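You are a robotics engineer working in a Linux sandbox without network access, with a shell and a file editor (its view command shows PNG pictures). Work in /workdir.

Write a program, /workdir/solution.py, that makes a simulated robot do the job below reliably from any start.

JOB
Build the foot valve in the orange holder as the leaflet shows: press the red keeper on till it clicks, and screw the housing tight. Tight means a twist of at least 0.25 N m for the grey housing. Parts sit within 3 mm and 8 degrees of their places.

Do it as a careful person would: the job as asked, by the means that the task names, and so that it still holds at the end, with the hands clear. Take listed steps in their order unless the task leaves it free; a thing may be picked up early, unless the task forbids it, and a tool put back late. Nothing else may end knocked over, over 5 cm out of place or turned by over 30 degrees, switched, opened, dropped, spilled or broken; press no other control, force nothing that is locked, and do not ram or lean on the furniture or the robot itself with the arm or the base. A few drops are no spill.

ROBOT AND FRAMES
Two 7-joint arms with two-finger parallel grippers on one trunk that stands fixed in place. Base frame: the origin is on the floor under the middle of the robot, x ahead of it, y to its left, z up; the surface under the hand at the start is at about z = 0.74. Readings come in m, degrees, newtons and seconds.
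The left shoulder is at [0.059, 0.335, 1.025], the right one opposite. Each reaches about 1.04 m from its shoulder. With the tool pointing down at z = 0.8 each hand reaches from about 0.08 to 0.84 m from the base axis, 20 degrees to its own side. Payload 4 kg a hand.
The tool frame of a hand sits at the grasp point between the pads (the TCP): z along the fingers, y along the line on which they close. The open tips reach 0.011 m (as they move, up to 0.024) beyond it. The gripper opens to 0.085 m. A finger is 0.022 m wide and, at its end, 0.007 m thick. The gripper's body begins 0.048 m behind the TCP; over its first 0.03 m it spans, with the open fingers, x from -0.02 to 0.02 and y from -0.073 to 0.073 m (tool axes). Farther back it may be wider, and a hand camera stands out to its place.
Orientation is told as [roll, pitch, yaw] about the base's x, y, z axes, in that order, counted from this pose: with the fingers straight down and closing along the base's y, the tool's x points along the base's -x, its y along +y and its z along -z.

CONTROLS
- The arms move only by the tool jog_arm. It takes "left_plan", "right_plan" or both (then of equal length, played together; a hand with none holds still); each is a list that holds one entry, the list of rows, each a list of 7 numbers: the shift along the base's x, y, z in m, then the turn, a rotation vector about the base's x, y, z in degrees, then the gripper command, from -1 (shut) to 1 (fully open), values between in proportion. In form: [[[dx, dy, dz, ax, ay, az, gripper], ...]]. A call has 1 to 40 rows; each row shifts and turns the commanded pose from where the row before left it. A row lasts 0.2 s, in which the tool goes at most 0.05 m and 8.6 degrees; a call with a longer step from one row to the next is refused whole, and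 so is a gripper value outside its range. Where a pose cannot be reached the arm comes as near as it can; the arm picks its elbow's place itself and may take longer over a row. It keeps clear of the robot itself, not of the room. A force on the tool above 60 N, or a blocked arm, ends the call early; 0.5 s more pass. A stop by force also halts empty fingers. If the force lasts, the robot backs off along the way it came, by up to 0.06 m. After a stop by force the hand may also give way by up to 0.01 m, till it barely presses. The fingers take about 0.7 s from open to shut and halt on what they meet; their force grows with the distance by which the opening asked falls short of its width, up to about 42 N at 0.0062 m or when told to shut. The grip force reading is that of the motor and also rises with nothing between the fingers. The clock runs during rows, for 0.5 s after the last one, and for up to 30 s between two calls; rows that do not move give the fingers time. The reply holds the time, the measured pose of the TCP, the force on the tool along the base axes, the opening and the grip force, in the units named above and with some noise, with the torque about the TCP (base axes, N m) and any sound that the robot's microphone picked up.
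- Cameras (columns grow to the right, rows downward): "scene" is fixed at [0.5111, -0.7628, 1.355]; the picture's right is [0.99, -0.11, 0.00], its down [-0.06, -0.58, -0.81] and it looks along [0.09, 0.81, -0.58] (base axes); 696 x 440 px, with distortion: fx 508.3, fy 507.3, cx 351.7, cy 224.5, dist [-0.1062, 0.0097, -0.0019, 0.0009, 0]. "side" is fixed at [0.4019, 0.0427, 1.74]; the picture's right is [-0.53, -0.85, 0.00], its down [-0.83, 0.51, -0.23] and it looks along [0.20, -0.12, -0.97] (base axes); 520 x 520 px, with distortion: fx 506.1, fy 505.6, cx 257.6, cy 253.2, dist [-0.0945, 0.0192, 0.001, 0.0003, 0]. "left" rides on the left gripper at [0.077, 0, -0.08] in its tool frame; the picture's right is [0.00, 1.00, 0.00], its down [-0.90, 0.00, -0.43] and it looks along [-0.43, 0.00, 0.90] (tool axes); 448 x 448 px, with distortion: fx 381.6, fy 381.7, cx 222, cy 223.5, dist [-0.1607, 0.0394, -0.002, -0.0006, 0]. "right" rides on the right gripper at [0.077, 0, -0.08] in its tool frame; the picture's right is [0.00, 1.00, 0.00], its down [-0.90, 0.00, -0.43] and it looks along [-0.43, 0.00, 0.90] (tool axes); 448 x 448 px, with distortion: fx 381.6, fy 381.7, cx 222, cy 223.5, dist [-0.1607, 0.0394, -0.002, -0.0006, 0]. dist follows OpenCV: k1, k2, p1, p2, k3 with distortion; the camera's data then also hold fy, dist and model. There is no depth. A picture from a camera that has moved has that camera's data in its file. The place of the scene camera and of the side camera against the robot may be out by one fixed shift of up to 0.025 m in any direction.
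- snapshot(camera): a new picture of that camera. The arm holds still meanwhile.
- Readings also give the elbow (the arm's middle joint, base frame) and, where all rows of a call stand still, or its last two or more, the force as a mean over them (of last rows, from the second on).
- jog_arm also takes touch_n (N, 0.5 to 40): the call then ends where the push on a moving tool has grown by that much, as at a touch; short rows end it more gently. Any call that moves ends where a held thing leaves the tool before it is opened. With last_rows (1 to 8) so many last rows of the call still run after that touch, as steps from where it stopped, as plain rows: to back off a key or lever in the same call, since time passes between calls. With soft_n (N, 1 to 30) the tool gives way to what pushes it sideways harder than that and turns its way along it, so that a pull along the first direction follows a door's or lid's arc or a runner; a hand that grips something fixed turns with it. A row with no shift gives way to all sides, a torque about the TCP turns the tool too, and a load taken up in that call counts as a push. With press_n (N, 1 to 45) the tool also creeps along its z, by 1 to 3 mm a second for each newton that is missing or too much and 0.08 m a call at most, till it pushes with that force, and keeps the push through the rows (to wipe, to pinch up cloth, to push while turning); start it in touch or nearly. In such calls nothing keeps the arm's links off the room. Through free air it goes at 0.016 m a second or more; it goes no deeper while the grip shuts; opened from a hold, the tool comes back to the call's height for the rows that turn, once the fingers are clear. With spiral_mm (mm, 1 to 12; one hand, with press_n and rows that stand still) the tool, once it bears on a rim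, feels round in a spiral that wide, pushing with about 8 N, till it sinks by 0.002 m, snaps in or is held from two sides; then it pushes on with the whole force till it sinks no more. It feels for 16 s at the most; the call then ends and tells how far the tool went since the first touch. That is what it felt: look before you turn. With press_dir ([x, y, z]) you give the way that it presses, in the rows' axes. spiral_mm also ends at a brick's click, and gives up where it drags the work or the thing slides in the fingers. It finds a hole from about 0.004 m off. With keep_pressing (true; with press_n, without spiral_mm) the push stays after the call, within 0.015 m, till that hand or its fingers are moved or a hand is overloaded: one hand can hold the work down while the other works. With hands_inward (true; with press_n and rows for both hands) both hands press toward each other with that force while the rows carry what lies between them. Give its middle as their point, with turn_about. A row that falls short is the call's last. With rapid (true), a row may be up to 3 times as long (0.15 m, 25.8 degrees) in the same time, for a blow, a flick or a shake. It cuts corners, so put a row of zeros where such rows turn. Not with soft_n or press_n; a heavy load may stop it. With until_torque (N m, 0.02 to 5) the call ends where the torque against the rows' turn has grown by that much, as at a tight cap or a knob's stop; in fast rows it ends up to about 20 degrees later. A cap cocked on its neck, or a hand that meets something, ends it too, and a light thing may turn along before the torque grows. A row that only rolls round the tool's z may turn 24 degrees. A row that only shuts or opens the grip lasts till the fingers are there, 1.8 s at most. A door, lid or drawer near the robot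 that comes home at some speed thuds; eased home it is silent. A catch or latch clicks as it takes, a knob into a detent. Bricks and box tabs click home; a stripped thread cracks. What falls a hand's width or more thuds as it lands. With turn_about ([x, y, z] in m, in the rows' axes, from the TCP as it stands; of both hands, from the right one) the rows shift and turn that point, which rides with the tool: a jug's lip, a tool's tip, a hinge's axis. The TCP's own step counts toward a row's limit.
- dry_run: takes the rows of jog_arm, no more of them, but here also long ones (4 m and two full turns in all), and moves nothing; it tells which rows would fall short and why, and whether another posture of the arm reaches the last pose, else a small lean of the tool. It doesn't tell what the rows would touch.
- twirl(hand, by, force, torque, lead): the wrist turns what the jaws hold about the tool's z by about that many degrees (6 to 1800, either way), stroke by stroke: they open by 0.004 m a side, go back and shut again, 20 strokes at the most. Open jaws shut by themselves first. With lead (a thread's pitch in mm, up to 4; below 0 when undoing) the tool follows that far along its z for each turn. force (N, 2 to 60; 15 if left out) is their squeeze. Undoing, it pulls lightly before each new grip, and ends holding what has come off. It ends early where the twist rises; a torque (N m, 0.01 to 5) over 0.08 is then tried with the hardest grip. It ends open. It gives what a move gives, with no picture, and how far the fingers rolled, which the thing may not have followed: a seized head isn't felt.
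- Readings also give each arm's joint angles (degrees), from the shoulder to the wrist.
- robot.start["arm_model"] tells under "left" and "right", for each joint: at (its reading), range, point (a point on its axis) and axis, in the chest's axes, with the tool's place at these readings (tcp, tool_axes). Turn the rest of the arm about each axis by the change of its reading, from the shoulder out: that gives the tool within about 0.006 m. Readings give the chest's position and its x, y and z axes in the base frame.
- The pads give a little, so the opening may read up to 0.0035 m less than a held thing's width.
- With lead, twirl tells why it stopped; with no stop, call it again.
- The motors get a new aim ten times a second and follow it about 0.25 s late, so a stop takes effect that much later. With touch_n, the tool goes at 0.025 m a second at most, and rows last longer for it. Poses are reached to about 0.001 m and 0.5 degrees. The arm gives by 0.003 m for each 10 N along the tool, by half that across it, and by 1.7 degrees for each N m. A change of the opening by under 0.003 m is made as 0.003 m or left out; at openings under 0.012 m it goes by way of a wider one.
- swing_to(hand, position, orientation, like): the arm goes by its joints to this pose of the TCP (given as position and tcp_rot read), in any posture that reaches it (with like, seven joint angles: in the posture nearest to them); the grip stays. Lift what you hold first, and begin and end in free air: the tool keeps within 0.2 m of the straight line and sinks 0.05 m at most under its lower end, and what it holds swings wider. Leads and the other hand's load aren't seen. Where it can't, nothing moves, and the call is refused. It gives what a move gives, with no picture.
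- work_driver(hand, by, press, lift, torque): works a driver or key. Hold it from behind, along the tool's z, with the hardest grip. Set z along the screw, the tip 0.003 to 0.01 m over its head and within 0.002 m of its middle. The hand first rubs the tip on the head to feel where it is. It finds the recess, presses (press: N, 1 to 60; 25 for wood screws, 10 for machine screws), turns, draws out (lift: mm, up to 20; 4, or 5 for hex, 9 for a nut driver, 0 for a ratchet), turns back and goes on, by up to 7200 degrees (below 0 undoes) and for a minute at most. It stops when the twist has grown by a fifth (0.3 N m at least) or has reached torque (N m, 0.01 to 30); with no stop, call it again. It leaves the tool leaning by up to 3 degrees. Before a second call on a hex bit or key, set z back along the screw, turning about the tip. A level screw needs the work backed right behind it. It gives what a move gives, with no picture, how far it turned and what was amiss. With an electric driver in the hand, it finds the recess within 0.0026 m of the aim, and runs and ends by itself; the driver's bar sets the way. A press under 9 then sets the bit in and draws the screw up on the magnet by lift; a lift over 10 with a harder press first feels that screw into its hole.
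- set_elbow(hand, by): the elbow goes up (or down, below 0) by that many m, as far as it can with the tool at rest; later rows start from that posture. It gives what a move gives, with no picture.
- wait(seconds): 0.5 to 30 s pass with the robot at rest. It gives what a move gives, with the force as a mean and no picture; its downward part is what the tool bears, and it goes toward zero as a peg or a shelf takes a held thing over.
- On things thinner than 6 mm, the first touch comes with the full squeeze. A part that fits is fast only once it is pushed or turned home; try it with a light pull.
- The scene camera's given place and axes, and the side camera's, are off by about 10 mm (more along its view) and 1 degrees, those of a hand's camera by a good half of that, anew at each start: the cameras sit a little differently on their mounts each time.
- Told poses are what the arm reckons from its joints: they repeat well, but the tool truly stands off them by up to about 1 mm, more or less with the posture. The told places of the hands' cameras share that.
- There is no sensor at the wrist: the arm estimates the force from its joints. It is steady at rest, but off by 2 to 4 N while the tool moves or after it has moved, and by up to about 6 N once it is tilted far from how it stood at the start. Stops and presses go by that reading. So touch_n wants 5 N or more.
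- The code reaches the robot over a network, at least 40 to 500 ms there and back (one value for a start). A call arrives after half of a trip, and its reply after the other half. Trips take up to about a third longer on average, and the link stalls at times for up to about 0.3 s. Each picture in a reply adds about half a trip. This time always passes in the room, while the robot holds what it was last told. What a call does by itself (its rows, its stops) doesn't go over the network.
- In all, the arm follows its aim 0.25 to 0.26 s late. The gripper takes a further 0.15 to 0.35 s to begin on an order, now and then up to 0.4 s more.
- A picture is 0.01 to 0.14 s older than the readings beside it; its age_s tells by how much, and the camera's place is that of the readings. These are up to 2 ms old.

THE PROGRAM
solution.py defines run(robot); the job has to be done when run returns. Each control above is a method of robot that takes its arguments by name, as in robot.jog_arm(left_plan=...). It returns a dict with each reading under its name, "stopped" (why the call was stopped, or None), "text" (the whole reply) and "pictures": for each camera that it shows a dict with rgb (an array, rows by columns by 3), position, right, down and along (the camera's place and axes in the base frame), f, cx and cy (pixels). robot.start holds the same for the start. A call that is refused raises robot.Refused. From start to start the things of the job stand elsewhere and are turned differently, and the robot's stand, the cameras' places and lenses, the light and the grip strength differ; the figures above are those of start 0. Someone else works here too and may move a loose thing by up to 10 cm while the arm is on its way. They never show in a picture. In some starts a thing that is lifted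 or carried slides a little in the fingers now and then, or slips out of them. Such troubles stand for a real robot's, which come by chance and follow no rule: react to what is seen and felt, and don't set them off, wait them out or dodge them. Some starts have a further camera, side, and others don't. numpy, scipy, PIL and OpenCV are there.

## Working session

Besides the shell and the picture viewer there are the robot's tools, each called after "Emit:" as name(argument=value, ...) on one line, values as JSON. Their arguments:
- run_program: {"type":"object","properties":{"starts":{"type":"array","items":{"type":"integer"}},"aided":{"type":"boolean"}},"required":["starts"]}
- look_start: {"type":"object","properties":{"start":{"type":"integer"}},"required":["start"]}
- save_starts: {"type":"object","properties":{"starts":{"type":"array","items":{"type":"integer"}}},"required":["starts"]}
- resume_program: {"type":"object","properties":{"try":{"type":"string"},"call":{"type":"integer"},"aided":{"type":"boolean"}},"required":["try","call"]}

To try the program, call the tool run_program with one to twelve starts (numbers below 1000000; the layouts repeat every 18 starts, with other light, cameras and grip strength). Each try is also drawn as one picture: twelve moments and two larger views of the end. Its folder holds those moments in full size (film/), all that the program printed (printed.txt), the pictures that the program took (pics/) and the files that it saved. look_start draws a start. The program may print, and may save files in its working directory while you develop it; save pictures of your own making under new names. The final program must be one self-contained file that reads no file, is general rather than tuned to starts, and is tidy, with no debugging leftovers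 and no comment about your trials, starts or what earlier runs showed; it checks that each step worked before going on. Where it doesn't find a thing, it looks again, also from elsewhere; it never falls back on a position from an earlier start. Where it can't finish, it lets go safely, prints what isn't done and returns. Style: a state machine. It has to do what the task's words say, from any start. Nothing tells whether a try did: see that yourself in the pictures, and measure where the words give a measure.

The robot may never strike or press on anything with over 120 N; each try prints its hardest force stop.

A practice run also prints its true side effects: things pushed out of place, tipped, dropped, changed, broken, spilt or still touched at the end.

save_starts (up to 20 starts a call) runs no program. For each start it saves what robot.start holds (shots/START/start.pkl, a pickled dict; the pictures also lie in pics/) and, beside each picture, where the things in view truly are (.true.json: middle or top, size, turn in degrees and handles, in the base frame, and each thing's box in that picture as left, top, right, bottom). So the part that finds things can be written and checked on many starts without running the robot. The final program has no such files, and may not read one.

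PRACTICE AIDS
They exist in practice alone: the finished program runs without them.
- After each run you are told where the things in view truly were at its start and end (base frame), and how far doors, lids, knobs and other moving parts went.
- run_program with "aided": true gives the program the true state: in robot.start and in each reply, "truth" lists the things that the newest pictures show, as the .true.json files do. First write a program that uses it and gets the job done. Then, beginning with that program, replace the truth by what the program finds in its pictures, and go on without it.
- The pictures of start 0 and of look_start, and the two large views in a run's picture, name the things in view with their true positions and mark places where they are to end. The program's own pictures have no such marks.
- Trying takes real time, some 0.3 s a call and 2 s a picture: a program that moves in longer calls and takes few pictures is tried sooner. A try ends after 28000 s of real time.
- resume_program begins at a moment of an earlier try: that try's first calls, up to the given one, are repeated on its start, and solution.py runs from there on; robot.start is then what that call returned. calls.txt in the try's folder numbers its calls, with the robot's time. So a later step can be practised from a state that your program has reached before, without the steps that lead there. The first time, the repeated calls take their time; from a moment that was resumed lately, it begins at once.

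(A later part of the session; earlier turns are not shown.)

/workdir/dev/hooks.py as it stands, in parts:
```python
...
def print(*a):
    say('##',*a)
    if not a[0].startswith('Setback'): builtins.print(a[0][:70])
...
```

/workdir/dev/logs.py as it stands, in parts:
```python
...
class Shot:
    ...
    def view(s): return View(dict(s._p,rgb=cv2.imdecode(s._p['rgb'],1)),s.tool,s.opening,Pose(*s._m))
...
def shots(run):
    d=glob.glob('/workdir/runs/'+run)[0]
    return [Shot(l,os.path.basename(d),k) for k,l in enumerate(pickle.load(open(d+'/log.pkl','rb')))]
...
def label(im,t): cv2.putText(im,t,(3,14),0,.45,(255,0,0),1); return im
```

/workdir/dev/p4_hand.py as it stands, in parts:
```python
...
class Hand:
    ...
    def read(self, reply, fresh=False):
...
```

```bash
cd /workdir && ls runs | tail -20 && grep -n "housing" -A3 runs/029_start11/trace.txt | sed -n 1,140p | cut -c1-210
```

```text
022_start33
022_start34
024_start3
025_start3
026_start0
026_start1
026_start2
026_start4
026_start5
026_start6
028_start0
028_start1
028_start6
028_start8
029_start10
029_start11
029_start12
029_start7
029_start8
029_start9
10:    find #17 housing ('1.15', [431.0, -134.0, 766.0], 90) 
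11-    find #17 seat ('1.61', [620.0, -328.0, 764.0], 0) 
12-    find #17 disc ('1.59', [539.0, 236.0, 761.0], 0) 
13-    find #17 o-ring ('1.38', [499.0, 299.0, 761.0], 0) 
--
187:housing/LOCATE call 442 t 736 cpu 97
188:    find #100 housing ('1.10', [430.0, -134.0, 766.0], 90) err [0.2 0.2 0.1] tilt 90/90
189:housing/PICK call 448 t 742 cpu 99
190-    plan left w 52.2  open 70 [259.  35.   0.] phi 55
191-    sink False went 42.0 of 42.5 side [-0.5 -0.3]  F [-0.8 -1.   2.3]
192-    closed 51.1 force 19.3 calls 1
--
194:housing/INSERT call 458 t 766 cpu 105
195:housing/SET_DOWN call 458 t 766 cpu 105
196-    FORCED DROP at [413.9 -33.9 836.5]
197:## Setback with the housing: it slipped from the fingers
198:housing/RECOVER call 461 t 771 cpu 106
199:housing/LOCATE call 463 t 774 cpu 106
200:    find #104 housing ('1.11', [421.0, -13.0, 766.0], 90) err [ 0.2 -0.1 -0.9] tilt 90/90
201:housing/PICK call 469 t 779 cpu 118
202-    plan left w 52.2  open 70 [254.6  35.    0. ] phi 55
203-    sink False went 42.3 of 42.5 side [-0.1 -0.5]  F [-1.8 -0.3  1.5]
204-    closed 51.4 force 19.3 calls 1
--
206:housing/INSERT call 479 t 813 cpu 124
207:housing/SET_DOWN call 479 t 813 cpu 124
208-    in-hand #107 1.29 [ 0. -0.  0.] [ 0. -0.  0.] err [0.2 0.6 0.2] tilt 0/0
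209-    FORCED DROP at [404.8  29.9 787.8]
210:## Setback with the housing: it slipped from the fingers
211:housing/RECOVER call 484 t 821 cpu 124
212:housing/LOCATE call 486 t 825 cpu 124
213:    find #109 housing None true [463. -28. 891.] 55
214:    find #111 housing None true [292. -10. 971.] 55
215:## Setback with the housing: it is not where it seemed to be
216:housing/RECOVER call 498 t 842 cpu 127
217:housing/LOCATE call 498 t 842 cpu 127
218:housing/SURVEY call 498 t 842 cpu 127
219:housing/TAKE_STOCK call 524 t 873 cpu 128
220:    find #119 housing None 
221:## Setback with the housing: it is not found
222:housing/RECOVER call 524 t 873 cpu 132
223:housing/LOCATE call 524 t 873 cpu 132
224:housing/SURVEY call 524 t 873 cpu 132
225:housing/TAKE_STOCK call 552 t 909 cpu 132
226:    find #127 housing None 
227:## Setback with the housing: it is not found
228:housing/RECOVER call 552 t 909 cpu 136
229:housing/LOCATE call 552 t 909 cpu 136
230:housing/SURVEY call 552 t 909 cpu 136
231:housing/TAKE_STOCK call 580 t 947 cpu 137
232:    find #135 housing None 
233:## Setback with the housing: it is not found
234:housing/RECOVER call 580 t 947 cpu 141
235:housing/LOCATE call 580 t 947 cpu 141
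236:housing/SURVEY call 580 t 947 cpu 141
237-    heard thud
238-    stop: stopped in row 10 (left hand): the held thing left the tool; the commanded pose is now the measured one @ [410.2  39.6 970.1]
239:## Setback with the housing: it slipped from the fingers
240:housing/RECOVER call 593 t 969 cpu 141
241:housing/LOCATE call 593 t 969 cpu 141
242:housing/SURVEY call 593 t 969 cpu 141
243-    heard thud
244-    dry: right hand would fall short: row 2 (row 2: joint 1 at its end (1 is at the shoulder); short by 0.024 m and 0.0 degrees; another posture of the arm reaches the last pose)
245-    swing
246:housing/TAKE_STOCK call 623 t 1013 cpu 142
247:    find #146 housing None 
248:## Setback with the housing: it is not found
249:housing/RECOVER call 623 t 1013 cpu 142
250:housing/LOCATE call 623 t 1013 cpu 142
251:housing/SURVEY call 623 t 1013 cpu 142
252:housing/TAKE_STOCK call 651 t 1047 cpu 143
253:    find #154 housing None 
254:## Setback with the housing: it is not found
255:housing/RECOVER call 651 t 1047 cpu 144
256:housing/LOCATE call 651 t 1047 cpu 144
257:housing/SURVEY call 651 t 1047 cpu 144
258-    dry: left hand would fall short: row 2, 3 (row 2: joint 1 at its end (1 is at the shoulder); short by 0.005 m and 0.0 degrees; another posture of the arm reaches the last pose)
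259-    swing
260:housing/TAKE_STOCK call 683 t 1094 cpu 144
261:    find #162 housing None 
262:## Setback with the housing: it is not found
263:housing/RECOVER call 683 t 1094 cpu 145
264:housing/LOCATE call 683 t 1094 cpu 145
265:housing/SURVEY call 683 t 1094 cpu 145
266:housing/TAKE_STOCK call 711 t 1128 cpu 145
267:    find #170 housing None 
268:## Setback with the housing: it is not found
269:housing/RECOVER call 711 t 1128 cpu 146
270:housing/LOCATE call 711 t 1128 cpu 146
271:housing/SURVEY call 711 t 1128 cpu 146
272:housing/TAKE_STOCK call 739 t 1162 cpu 146
273:    find #178 housing None 
274:## Setback with the housing: it is not found
275:housing/RECOVER call 739 t 1162 cpu 147
276:housing/LOCATE call 739 t 1162 cpu 147
277:housing/SURVEY call 739 t 1162 cpu 147
278:housing/TAKE_STOCK call 767 t 1196 cpu 147
279:    find #186 housing None 
280:## Setback with the housing: it is not found
281:housing/RECOVER call 767 t 1196 cpu 149
282:housing/LOCATE call 767 t 1196 cpu 149
283:housing/SURVEY call 767 t 1196 cpu 149
284-    dry: right hand would fall short: row 2, 3 (row 2: joint 1 at its end (1 is at the shoulder); short by 0.024 m and 0.0 degrees; another posture of the arm reaches the last pose)
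285-    swing
286:housing/TAKE_STOCK call 799 t 1243 cpu 149
287:    find #194 housing None 
288:## Setback with the housing: it is not found
289:housing/RECOVER call 799 t 1243 cpu 149
290:housing/LOCATE call 799 t 1243 cpu 149
291:housing/SURVEY call 799 t 1243 cpu 149
292:housing/TAKE_STOCK call 827 t 1277 cpu 150
293:    find #202 housing None 
294:## Setback with the housing: it is not found
295:housing/RECOVER call 827 t 1277 cpu 151
296:housing/LOCATE call 827 t 1277 cpu 151
297:housing/SURVEY call 827 t 1277 cpu 151
298-    dry: left hand would fall short: row 2 (row 2: joint 1 at its end (1 is at the shoulder); short by 0.006 m and 0.0 degrees; another posture of the arm reaches the last pose)
299-    swing
300:housing/TAKE_STOCK call 859 t 1324 cpu 151
301:    find #210 housing None 
302:## Setback with the housing: it is not found
303:housing/RECOVER call 859 t 1324 cpu 152
304:housing/LOCATE call 859 t 1324 cpu 152
305:housing/SURVEY call 859 t 1324 cpu 152
306:housing/TAKE_STOCK call 887 t 1358 cpu 153
307:    find #218 housing None 
308:## Setback with the housing: it is not found
309:housing/RECOVER call 887 t 1358 cpu 153
310:housing/LOCATE call 887 t 1358 cpu 153
311:housing/SURVEY call 887 t 1358 cpu 153
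312:housing/TAKE_STOCK call 915 t 1392 cpu 153
313:    find #226 housing None 
314:## Setback with the housing: it is not found
315:housing/RECOVER call 915 t 1392 cpu 154
316:housing/LOCATE call 915 t 1392 cpu 154
317:housing/SURVEY call 915 t 1392 cpu 154
318:housing/TAKE_STOCK call 943 t 1426 cpu 155
319:    find #234 housing None 
320:## Setback with the housing: it is not found
321:housing/RECOVER call 943 t 1426 cpu 156
```

```bash
cd /workdir && cat dev/sum.py dev/sub.py dev/logs.py; grep -h "left the tool" runs/0*/trace.txt | cut -c1-220 | sort | uniq -c | sort -rn | head -20
```

```text
import sys,glob,re
AB=dict(SURVEY='SV',CALIBRATE='CAL',TAKE_STOCK='TS',LOCATE='L',PICK='P',SET_DOWN='SD',INSERT='I',SCREW='SC',INSPECT='v',CLICK='C',NEXT_PART='',RECOVER='',FINISH='F')
for pat in sys.argv[1:]:
  for f in sorted(glob.glob('/workdir/runs/'+pat+'/trace.txt')):
    out=[];cur=None;last=''
    for l in open(f):
        m=re.match(r'(\S+)/(\w+) call (\d+) t (\d+)',l)
        if m:
            if m[1]!=cur: cur=m[1]; out.append('\n  '+cur[:4]+':')
            out.append(AB.get(m[2],m[2])); t=m[4]; st=m[2]
        elif l.startswith('## Setback'): out.append('<'+l.split(': ',1)[1].strip().replace('it ','').replace('the ','')[:34]+'>')
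        elif l.startswith('## Not') or l.startswith('CRASH'): out.append('!!'+l.strip()[:60])
        elif 'FORCED' in l: out.append('FD')
        elif l.startswith('    plan'):
            w=l.split(); a=re.search(r'\[(.*)\]',l)[1].split(); out.append('(%s%s%s %d/%d φ%s)'%(w[1][0],w[3],'*' if 'makeshift' in l else '',float(a[1]),float(a[2]),w[-1]))
        elif l.startswith('    swing') and st!='SURVEY': out.append('SWING')
        elif l.startswith('    HELD'): out.append('HELD')
        elif l.startswith('    find') and st=='LOCATE':
            e=re.search(r'err \[(.*)\] tilt (\d+)/(\S+)',l)
            if 'None' in l.split('true')[0]: out.append('none')
            elif e:
                d=max(abs(float(x)) for x in e[1].split())
                if d>2.5 or int(e[2])>3: out.append('[e%.0f t%s/%s]'%(d,e[2],e[3]))
    rows=' '.join(x for x in out if x).split('\n')[1:]
    rows=[r.strip() for r in rows if not re.fullmatch(r'\s*\S+ (SV CAL TS )?L P \(\S+ -?\d+/0 φ\d+\) I v( C)?\s*|\s*-: F\s*|\s*hous: L P \(\S+ \S+ φ\d+\) I SD L P \(\S+ \S+ φ\d+\) I SC v\s*',r)]
    print(f.split('/')[-2],'t',t,'|',' | '.join(r[:420] for r in rows))
def sub(f,a,b):
    import glob; f=glob.glob('/workdir/dev/'+f+'*.py')[0]
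    s=open(f).read(); assert s.count(a)==1,(f,s.count(a),a); open(f,'w').write(s.replace(a,b))
def between(f,a,b,new):
    import glob; f=glob.glob('/workdir/dev/'+f+'*.py')[0]
    s=open(f).read(); i=s.index(a); j=s.index(b,i) if b else len(s); open(f,'w').write(s[:i]+new+s[j:])
exec(open('/workdir/dev/lib.py').read())
np.set_printoptions(precision=2,suppress=True,linewidth=180)
N={p.name:p for p in PARTS+(HOLDER,)}
class Shot:
    def __init__(s,l,run,k):
        s.tag,s.hand,s._p,s._t,s.opening,s._m,s.truth,w,g=l[:9]; s.run,s.k=run,k; s.more=l[9] if len(l)>9 else None
        s.part=N.get(s.tag.split('/')[0]); s.state=s.tag.split('/')[1]; s.tool=Pose(*s._t)
        s.built={N[n]:Pose(*p) for n,p in w['built'].items()}; s.loose={N[n]:Pose(*p) for n,p in w['loose'].items()}
        s.hold=g and Pose(g[0],g[1]); s.grip=g and Grip(*g[2])
    def view(s): return View(dict(s._p,rgb=cv2.imdecode(s._p['rgb'],1)),s.tool,s.opening,Pose(*s._m))
    def true(s,part=None):
        for n,t in s.truth.items():
            if n.endswith((part or s.part).name): return t
    def bench(s):
        b=Bench(); b.built=dict(s.built)
        for p,at in s.loose.items(): b.note(p,at)
        if s.more:
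            b.leaflet=s.more['leaflet'] and Pose(*s.more['leaflet']); b.bobbins={N[n]:p for n,p in s.more['bobbins'].items()}
            b.strips={[k for k in STRIPS if k[0].name==n][0]:Pose(*p) for n,p in s.more['strips'].items()}
        return b
def shots(run):
    d=glob.glob('/workdir/runs/'+run)[0]
    return [Shot(l,os.path.basename(d),k) for k,l in enumerate(pickle.load(open(d+'/log.pkl','rb')))]
def runs(pat): return sorted(os.path.basename(os.path.dirname(f)) for f in glob.glob('/workdir/runs/'+pat+'/log.pkl'))
def label(im,t): cv2.putText(im,t,(3,14),0,.45,(255,0,0),1); return im
      1     stop: stopped in row 8 (left hand): the held thing left the tool; the commanded pose is now the measured one @ [518.7   0.6 835. ]
      1     stop: stopped in row 4 (right hand): the held thing left the tool; the commanded pose is now the measured one @ [406.6  55.3 820.1]
      1     stop: stopped in row 4 (right hand): the held thing left the tool; the commanded pose is now the measured one @ [ 621.2 -327.1  834. ]
      1     stop: stopped in row 4 (left hand): the held thing left the tool; the commanded pose is now the measured one @ [575.5  29.6 823.6]
      1     stop: stopped in row 4 (left hand): the held thing left the tool; the commanded pose is now the measured one @ [501.5 -20.  848.6]
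      1     stop: stopped in row 3 (right hand): the held thing left the tool; the commanded pose is now the measured one @ [ 608.  -124.   823.5]
      1     stop: stopped in row 20 (right hand): the held thing left the tool; the commanded pose is now the measured one @ [412.9 128.9 832.5]
      1     stop: stopped in row 15 (right hand): the held thing left the tool; the commanded pose is now the measured one @ [397.5 151.  836.8]
      1     stop: stopped in row 11 (left hand): the held thing left the tool; the commanded pose is now the measured one @ [623.2 176.  894.1]
      1     stop: stopped in row 10 (left hand): the held thing left the tool; the commanded pose is now the measured one @ [410.2  39.6 970.1]
```

```bash
cd /workdir && sed -n 14,110p runs/029_start9/trace.txt | cut -c1-200
```

```text
    find #17 spring ('1.09', [624.0, -134.0, 747.0], 0) 
strainer/LOCATE call 62 t 101 cpu 24
    find #19 strainer ('1.78', [780.0, -118.0, 769.0], 0) err [ 0.7 -0.3 -0.3] tilt 0/0
strainer/PICK call 68 t 126 cpu 27
    plan right w 40.6  open 59 [198. -10.   0.] phi 10
    sink False went 16.0 of 16.2 side [0.5 0.9]  F [-0.8 -2.1 -0.3]
    closed 42.0 force 19.9 calls 1
    in-hand #21 1.58 [-0.1  0.2  0.8] [ 0.2  0.4 -0.7] err [-0.7 -0.1 -1. ] tilt 0/0
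strainer/INSERT call 78 t 143 cpu 29
    in-hand #22 1.62 [0.1 0.  0.1] [ 0.   0.  -0.2] err [-0.  -1.1 -1.3] tilt 0/0
    refine #22 holder 1.40 moved [ 0.1 -0.4  0. ] at [ 0.1 -0.4  0. ] tilt 0.0 
    FORCED DROP at [617.   48.7 836.4]
## Setback with the strainer: it slipped from the fingers
strainer/RECOVER call 83 t 151 cpu 29
strainer/INSPECT call 85 t 154 cpu 29
    refine #24 strainer 0.64 moved [ 0.6 -0.1  0.2] at [ 1.4 -0.4 10.3] tilt 1.6 err [-8.2  4.9  5. ] tilt 2/25
    refine #26 strainer 0.69 moved [-1.4 -0.4  1.3] at [-1.4 -0.4 11.3] tilt 0.2 err [-10.3   4.6   6. ] tilt 0/25
## Setback with the strainer: it is not fast in its place
strainer/RECOVER call 97 t 164 cpu 30
strainer/LOCATE call 97 t 164 cpu 30
    find #28 strainer ('1.76', [628.0, 45.0, 784.0], 25) err [ 1.1  0.  -0.3] tilt 25/25
strainer/PICK call 103 t 168 cpu 48
    plan left w 40.6  open 59 [152.2   4.5   0. ] phi 20
    sink False went 20.7 of 20.8 side [1.1 0.7]  F [-0.2 -0.5 -0.3]
    closed 41.2 force 20.3 calls 1
    in-hand #30 1.54 [-0.1 -0.  -1.8] [ 0.1 -0.4 -0.1] err [0.5 0.3 1.1] tilt 25/23
strainer/INSERT call 115 t 209 cpu 50
    in-hand #31 1.67 [-0.3  0.1  0.8] [-0.1  0.4 -1.1] err [-0.7 -0.4 -0.1] tilt 1/2
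    refine #31 holder 1.45 moved [-0.2  0.2  0. ] at [-0.2  0.2  0. ] tilt 0.0 
    sink True went 6.4 of 9.0 side [-0.4 -0.2] bottom 8.6 F [-0.7  0.5  1.1]
strainer/INSERT call 122 t 221 cpu 50
    in-hand #32 1.64 [ 0.4 -0.1  0.1] [-0.2 -1.7 -0.9] err [-0.3 -0.6  0.6] tilt 2/1
    refine #32 holder 1.45 moved [-0.3  0.3  0. ] at [-0.3  0.3  0. ] tilt 0.0 
    sink False went 5.6 of 9.0 side [ 0.7 -0.5] bottom 9.5 F [-1.4  1.5  6.4]
    sink True went -3.3 of 9.0 side [ 0.4 -0.7] bottom 9.4 F [0.1 0.4 2. ]
strainer/INSERT call 130 t 232 cpu 51
    in-hand #33 1.65 [ 0.1 -0.   0.1] [-0.1 -0.6 -0.5] err [-0.9 -0.1  0.1] tilt 0/4
    refine #33 holder 1.44 moved [-0.2  0.3  0. ] at [-0.2  0.3  0. ] tilt 0.0 
    sink True went 4.6 of 9.0 side [0.1 0.2] bottom 10.3 F [ 0.5 -0.1  0.4]
strainer/INSERT call 137 t 241 cpu 51
    in-hand #34 1.69 [-0.2 -0.1 -0.1] [-0.   0.3 -0. ] err [-1.2 -1.   0. ] tilt 0/4
    refine #34 holder 1.45 moved [-0.3 -0.   0. ] at [-0.3 -0.   0. ] tilt 0.0 
    sink False went 6.2 of 9.0 side [ 0.2 -0.7] bottom 8.7 F [-0.4 -0.5  2.8]
    sink True went -2.5 of 9.0 side [-0.  -1.1] bottom 8.4 F [-0.3 -1.  -0.6]
strainer/INSERT call 145 t 252 cpu 52
    in-hand #35 1.65 [0.2 0.  0.1] [ 0.  -0.5  0.1] err [-1.7 -0.7  0.3] tilt 0/5
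    refine #35 holder 1.45 moved [-0.2  0.2  0. ] at [-0.2  0.2  0. ] tilt 0.0 
    sink True went 5.3 of 9.0 side [-0.   0.1] bottom 9.7 F [ 2.9 -0.7  1.4]
strainer/INSERT call 152 t 262 cpu 52
    in-hand #36 1.66 [-0.1 -0.  -0. ] [0.  0.1 0. ] err [-1.7 -0.1 -0.1] tilt 0/5
    refine #36 holder 1.45 moved [-0.3  0.3  0. ] at [-0.3  0.3  0. ] tilt 0.0 
    sink False went 5.3 of 9.0 side [ 0.2 -0.5] bottom 9.8 F [-1.7  2.6  5.6]
    sink True went -2.1 of 9.0 side [ 0.7 -0.5] bottom 8.2 F [-0.4  1.1  0.4]
strainer/INSERT call 160 t 273 cpu 52
    in-hand #37 1.59 [-0.1 -0.1 -0.1] [ 0.2 -1.4  1.4] err [-2.1 -1.3 -0.1] tilt 2/6
    refine #37 holder 1.45 moved [-0.3  0.   0. ] at [-0.3  0.   0. ] tilt 0.0 
    sink True went 4.9 of 9.0 side [0.1 0.2] bottom 9.9 F [ 0.7  0.8 -0.5]
strainer/INSERT call 167 t 282 cpu 53
    in-hand #38 1.61 [-0.1 -0.  -0. ] [ 0.2 -0.   1.3] err [-2.2 -1.7 -0.4] tilt 1/7
    refine #38 holder 1.44 moved [-0.3  0.1  0. ] at [-0.3  0.1  0. ] tilt 0.0 
    sink False went 6.4 of 9.0 side [ 0.  -0.2] bottom 8.6 F [0.2 0.4 2.4]
    sink True went -2.3 of 9.0 side [-0.3 -0.4] bottom 8.3 F [ 0.7 -0.5 -0.8]
strainer/INSERT call 175 t 293 cpu 53
strainer/SET_DOWN call 175 t 293 cpu 53
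    in-hand #39 1.57 [0.2 0.1 0.1] [0.  0.  0.2] err [-2.1 -1.  -0.6] tilt 4/4
    sink True went 4.0 of 10.0 side [0.5 0.3] bottom -7.9 F [1.2 1.1 0.1]
strainer/LOCATE call 183 t 304 cpu 54
    find #41 strainer ('1.68', [451.0, 40.0, 769.0], 0) err [-0.6  0.3 -0.2] tilt 0/0
strainer/PICK call 189 t 308 cpu 63
    plan left w 40.6  open 59 [210.6   0.   -0. ] phi 0
    sink False went 15.5 of 15.3 side [-0.2 -0. ]  F [1.3 0.4 1.7]
    closed 40.3 force 16.8 calls 1
    in-hand #43 1.44 [-0.1 -0.4 -0.1] [-0.  -0.5 -0.4] err [-0.2  0.6 -0.8] tilt 0/0
strainer/INSERT call 199 t 331 cpu 65
    in-hand #44 1.50 [-0.  0. -0.] [-0.2  0.3 -0.2] err [-0.5  0.1 -0.1] tilt 1/1
    refine #44 holder 1.42 moved [-0.3  0.   0. ] at [-0.3  0.   0. ] tilt 0.0 
    sink False went 9.0 of 9.0 side [-0.  -0.4] bottom 5.9 F [-1.1  0.1 -0.9]
    sink False went 5.7 of 9.0 side [0.2 0. ] bottom 0.2 F [-2.3 -0.1  4.5]
strainer/INSPECT call 208 t 346 cpu 66
    refine #46 strainer 1.75 moved [0.4 0.2 0.5] at [0.6 0.5 0.5] tilt 0.8 err [0.6 0.2 0.2] tilt 1/0
strainer/NEXT_PART call 214 t 350 cpu 66
seat/LOCATE call 214 t 350 cpu 66
    find #48 seat ('1.47', [742.0, 99.0, 764.0], 0) err [-0.   0.4 -0.1] tilt 0/0
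seat/PICK call 220 t 354 cpu 68
    plan left w 6  open 24 [180.  -5.   0.] phi 5
    sink False went 29.5 of 29.3 side [-0. -0.]  F [-1.9  0.8  0.1]
    closed 6.1 force 33.1 calls 1
    FORCED DROP at [739.9  99.1 831.2]
## Setback with the seat: it slipped from the fingers
seat/RECOVER call 230 t 371 cpu 69
seat/LOCATE call 232 t 374 cpu 69
    find #51 seat ('1.47', [740.0, 96.0, 764.0], 0) err [ 0.5 -0.2 -0.1] tilt 0/0
seat/PICK call 238 t 377 cpu 77
    plan left w 6  open 24 [165.  -5.   0.] phi 5
    sink False went 29.3 of 29.3 side [0.2 0.4]  F [0.2 0.7 0.6]
    closed 6.1 force 32.8 calls 1
    in-hand #53 0.89 [ 0.2 -0.2  0.1] [ 0.1 -0.1  0.2] err [-0.6  0.3  0. ] tilt 0/0
```

```bash
cd /workdir && grep -n "o-ring/" runs/029_start12/trace.txt | head -1; awk '/^o-ring\/LOCATE/{f=1} /^housing\/LOCATE/{f=0} f' runs/029_start12/trace.txt | cut -c1-190 | head -120
```

```text
171:o-ring/LOCATE call 409 t 578 cpu 94
o-ring/LOCATE call 409 t 578 cpu 94
    find #96 o-ring ('1.33', [663.0, 301.0, 761.0], 0) err [-0.   1.1 -0.1] tilt 0/0
o-ring/PICK call 415 t 583 cpu 95
    plan left w 49.6  open 68 [225.   0.  -0.] phi 0
    sink False went 16.5 of 16.6 side [ 0.5 -0.1]  F [ 0.7 -0.7  2.6]
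    closed 49.6 force 0.8 calls 3
    in-hand #98 1.25 [0.  0.2 1.8] [-0.1 -0.   0. ] err [1.  0.5 0.5] tilt 0/0
o-ring/INSERT call 427 t 601 cpu 96
    FORCED DROP at [621.1 189.4 801.1]
## Setback with the o-ring: it slipped from the fingers
o-ring/RECOVER call 430 t 605 cpu 96
o-ring/LOCATE call 432 t 609 cpu 96
    find #100 o-ring ('1.35', [635.0, 226.0, 755.0], 21) err [0.3 0.4 0.9] tilt 21/22
    find #102 o-ring ('1.33', [635.0, 227.0, 754.0], 21) err [0.2 0.6 0.4] tilt 21/22
    find #104 o-ring ('1.34', [635.0, 227.0, 755.0], 21) err [0.2 0.6 0.7] tilt 21/22
o-ring/PICK call 450 t 628 cpu 106
    plan left w 6.6  open 25 [171.1  -6.4   0. ] phi 15
    sink True went 16.7 of 23.0 side [0.5 0. ]  F [0.4 1.3 2. ]
## Setback with the o-ring: the fingers met something on the way to it
o-ring/RECOVER call 456 t 642 cpu 108
o-ring/LOCATE call 458 t 646 cpu 108
    find #107 o-ring ('1.36', [636.0, 227.0, 754.0], 20) err [0. 0. 0.] tilt 20/21
o-ring/PICK call 464 t 650 cpu 111
    plan left w 6.6  open 25 [201.2  -7.3   9.7] phi 10
    sink True went 15.6 of 22.3 side [ 0.5 -0.1]  F [-0.5  0.   0.7]
## Setback with the o-ring: the fingers met something on the way to it
o-ring/RECOVER call 470 t 663 cpu 113
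o-ring/LOCATE call 472 t 667 cpu 113
    find #110 o-ring ('1.36', [636.0, 228.0, 754.0], 19) err [0.  1.  0.3] tilt 19/20
o-ring/PICK call 478 t 670 cpu 116
    plan left w 6.6  open 25 [230.7   0.   16.7] phi 10
    sink True went 14.1 of 20.6 side [ 0.6 -0.2]  F [-1.4 -0.4  3.4]
## Setback with the o-ring: the fingers met something on the way to it
o-ring/RECOVER call 484 t 683 cpu 118
o-ring/LOCATE call 486 t 687 cpu 118
    find #113 o-ring ('1.34', [636.0, 228.0, 754.0], 20) err [0.  0.4 0.5] tilt 20/20
o-ring/PICK call 492 t 691 cpu 123
    plan left w 6.6  open 25 [350.8  -0.4   0. ] phi 20
    sink True went 13.6 of 19.6 side [0.4 0.3]  F [-0.3  1.7  3.9]
## Setback with the o-ring: the fingers met something on the way to it
o-ring/RECOVER call 498 t 707 cpu 125
o-ring/LOCATE call 500 t 711 cpu 125
    find #116 o-ring ('1.27', [637.0, 228.0, 754.0], 21) err [0.8 0.3 0.5] tilt 21/20
o-ring/PICK call 506 t 716 cpu 129
    plan left w 6.6  open 25 [272.4  -4.4  20. ] phi 10
    sink True went 15.2 of 21.8 side [0.4 0.4]  F [-1.2  0.5  3.3]
## Setback with the o-ring: the fingers met something on the way to it
o-ring/RECOVER call 512 t 729 cpu 131
o-ring/LOCATE call 514 t 733 cpu 131
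    find #119 o-ring ('1.29', [636.0, 228.0, 755.0], 20) err [0.5 0.4 0.9] tilt 20/20
o-ring/PICK call 520 t 737 cpu 134
    plan left w 6.6  open 25 [259.3  15.   20.2] phi 15
    sink True went 17.1 of 23.3 side [0.  0.6]  F [-2.4  0.4  2.4]
## Setback with the o-ring: the fingers met something on the way to it
o-ring/RECOVER call 526 t 750 cpu 137
o-ring/LOCATE call 528 t 754 cpu 137
    find #122 o-ring ('1.34', [637.0, 228.0, 754.0], 20) err [0.6 0.2 0.2] tilt 20/20
o-ring/PICK call 534 t 758 cpu 140
    plan left w 6.6  open 25 [170.5  -4.6  -0. ] phi 15
    sink True went 14.5 of 22.0 side [ 0.5 -0.2]  F [-1.  -0.3  5.3]
## Setback with the o-ring: the fingers met something on the way to it
o-ring/RECOVER call 540 t 773 cpu 143
o-ring/LOCATE call 542 t 777 cpu 143
    find #125 o-ring ('1.35', [636.0, 228.0, 754.0], 19) err [ 0.3  0.9 -0.4] tilt 19/20
o-ring/PICK call 548 t 780 cpu 146
    plan left w 6.6  open 25 [201.4  -1.5   9.3] phi 15
    sink True went 13.1 of 21.0 side [-0.3 -0. ]  F [-2.8  0.   3.5]
## Setback with the o-ring: the fingers met something on the way to it
o-ring/RECOVER call 554 t 793 cpu 148
o-ring/LOCATE call 556 t 797 cpu 148
    find #128 o-ring ('1.35', [637.0, 228.0, 755.0], 19) err [0.7 1.4 0.6] tilt 19/20
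o-ring/PICK call 562 t 801 cpu 152
    plan left w 6.6  open 25 [231.4  -0.   16.8] phi 10
    sink True went 14.6 of 20.6 side [0.7 0.1]  F [-0.3 -2.1  1.8]
## Setback with the o-ring: the fingers met something on the way to it
o-ring/RECOVER call 568 t 814 cpu 154
o-ring/LOCATE call 570 t 818 cpu 154
    find #131 o-ring ('1.33', [637.0, 228.0, 753.0], 19) err [ 0.7  0.5 -0.8] tilt 19/20
o-ring/PICK call 576 t 822 cpu 157
    plan left w 6.6  open 25 [244.1 -25.2  18.6] phi 20
## Setback with the o-ring: it is not where it was
o-ring/RECOVER call 580 t 832 cpu 160
o-ring/LOCATE call 582 t 835 cpu 160
    find #134 o-ring ('1.35', [636.0, 228.0, 754.0], 20) err [0.4 0.9 0.3] tilt 20/20
o-ring/PICK call 588 t 840 cpu 163
    plan left w 6.6  open 25 [184.7  20.9   5. ] phi 40
    sink False went 23.4 of 23.2 side [0.4 0. ]  F [-3.4 -1.2  0.4]
    closed 24.9 force 0.1 calls 2
## Setback with the o-ring: the fingers get no hold on it
o-ring/RECOVER call 596 t 859 cpu 166
o-ring/LOCATE call 598 t 863 cpu 166
    find #137 o-ring ('1.36', [640.0, 229.0, 755.0], 19) err [0.1 0.4 0.6] tilt 19/20
o-ring/PICK call 604 t 867 cpu 170
    plan left w 6.6  open 25 [279.8  -4.8  18.6] phi 10
    sink True went 14.8 of 21.4 side [-0.4  0.1]  F [-1.9  0.2  3.7]
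## Setback with the o-ring: the fingers met something on the way to it
o-ring/RECOVER call 610 t 883 cpu 173
o-ring/LOCATE call 612 t 887 cpu 173
    find #140 o-ring ('1.30', [640.0, 229.0, 754.0], 20) err [0.5 0.7 0.4] tilt 20/20
o-ring/PICK call 618 t 891 cpu 176
    plan left w 6.6  open 25 [291.3  30.4  17.4] phi 20
    sink False went 22.8 of 22.2 side [-0.7  0.1]  F [-3.8 -0.3  4. ]
    closed 24.9 force 0.1 calls 2
## Setback with the o-ring: the fingers get no hold on it
o-ring/RECOVER call 626 t 912 cpu 178
o-ring/LOCATE call 628 t 916 cpu 178
    find #143 o-ring ('1.33', [639.0, 232.0, 752.0], 26) err [ 0.6  0.1 -0.1] tilt 26/27
o-ring/PICK call 634 t 921 cpu 180
    plan left w 6.6  open 16 [184.7  -0.2   6.5] phi 25
    sink False went 23.0 of 22.8 side [ 0.5 -0.4]  F [-1.4 -0.7  2.4]
    closed 4.4 force 7.9 calls 1
    in-hand #145 0.95 [ 0.  -0.3 -4.9] [ 0.6  2.3 -4.3] err [ 2.6 -0.2  3.6] tilt 28/28
o-ring/INSERT call 644 t 942 cpu 184
o-ring/SET_DOWN call 644 t 942 cpu 184
    in-hand #146 1.13 [-0.1  0.5 -0.1] [ 0.2  0.8 -1.8] err [ 0.2 -3.   2.3] tilt 9/10
    sink False went 8.8 of 10.0 side [ 0.5 -0.4] bottom 17.9 F [0.5 0.1 3.4]
o-ring/LOCATE call 652 t 954 cpu 184
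    find #148 o-ring ('1.33', [665.0, 306.0, 761.0], 15) err [0.3 0.4 0.6] tilt 15/15
o-ring/PICK call 658 t 959 cpu 187
    plan left w 49.6  open 68 [124.2  -2.9  -7.3] phi 10
```

```bash
cd /workdir && cat dev/lib.py | head -60; cat > /tmp/v.py <<'E'
exec(open('/workdir/dev/logs.py').read())
S=shots('029_start12')
ims=[]
for k in (99,100,106,107,147,148):
    im=np.ascontiguousarray(S[k].view.rgb); ims.append(label(im,'%d %s'%(k,S[k].tag)))
out=np.vstack([np.hstack(ims[:3]),np.hstack(ims[3:])])
cv2.imwrite('/tmp/a.png',out[...,::-1])
print(S[100].more['bobbins'], S[100].more['strips'].keys())
E
python /tmp/v.py
```

```text
import pickle,sys,glob,json,os
_src=''.join(open('/workdir/dev/'+f).read() for f in sorted(os.listdir('/workdir/dev')) if f[0]=='p' and f[1].isdigit() and f.endswith('.py'))
exec(compile(_src,'solution_src','exec'))
def rot_of(rpy): return Rotation.from_euler('xyz',rpy,degrees=True).as_matrix()@POINTING_DOWN
def overlay(view,items,half=80,sc=4,centre=None,flip=False):
    c=view.project(items[0][1](np.array([0,0,items[0][0].height/2]))) if centre is None else np.array(centre)
    M=np.array([[sc,0,-(c[0]-half)*sc],[0,sc,-(c[1]-half)*sc]],float); n=int(2*half*sc)
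    im=cv2.warpAffine(np.ascontiguousarray(view.rgb[...,::-1]),M,(n,n),flags=cv2.INTER_CUBIC)
    for shape,pose in items:
        idx,border=shape.edges(pose.inverse()(view.camera.p)); P=pose(shape.middles[idx])
        ok=view.shows(P); uv=view.project(P)@M[:,:2].T+M[:,2]
        for q,b,o in zip(uv,border,ok):
            if o: cv2.circle(im,(int(round(q[0])),int(round(q[1]))),1,(0,255,0) if b else (255,0,255),-1)
    return im[::-1,::-1].copy() if flip else im
def grid(ims,cols,size=None):
    if size: ims=[cv2.resize(i,(size,size),interpolation=cv2.INTER_AREA) for i in ims]
    H=max(i.shape[0] for i in ims); W=max(i.shape[1] for i in ims); rows=(len(ims)+cols-1)//cols
    M=np.zeros((rows*H,cols*W,3),np.uint8)
    for k,i in enumerate(ims): M[k//cols*H:k//cols*H+i.shape[0],k%cols*W:k%cols*W+i.shape[1]]=i
    return M
{'keeper': array([ 0.62, -0.24,  0.76]), 'flange': array([ 0.65, -0.13,  0.76]), 'disc': array([0.65, 0.23, 0.76]), 'o-ring': array([0.66, 0.3 , 0.76])} dict_keys(['flange', 'disc'])
```

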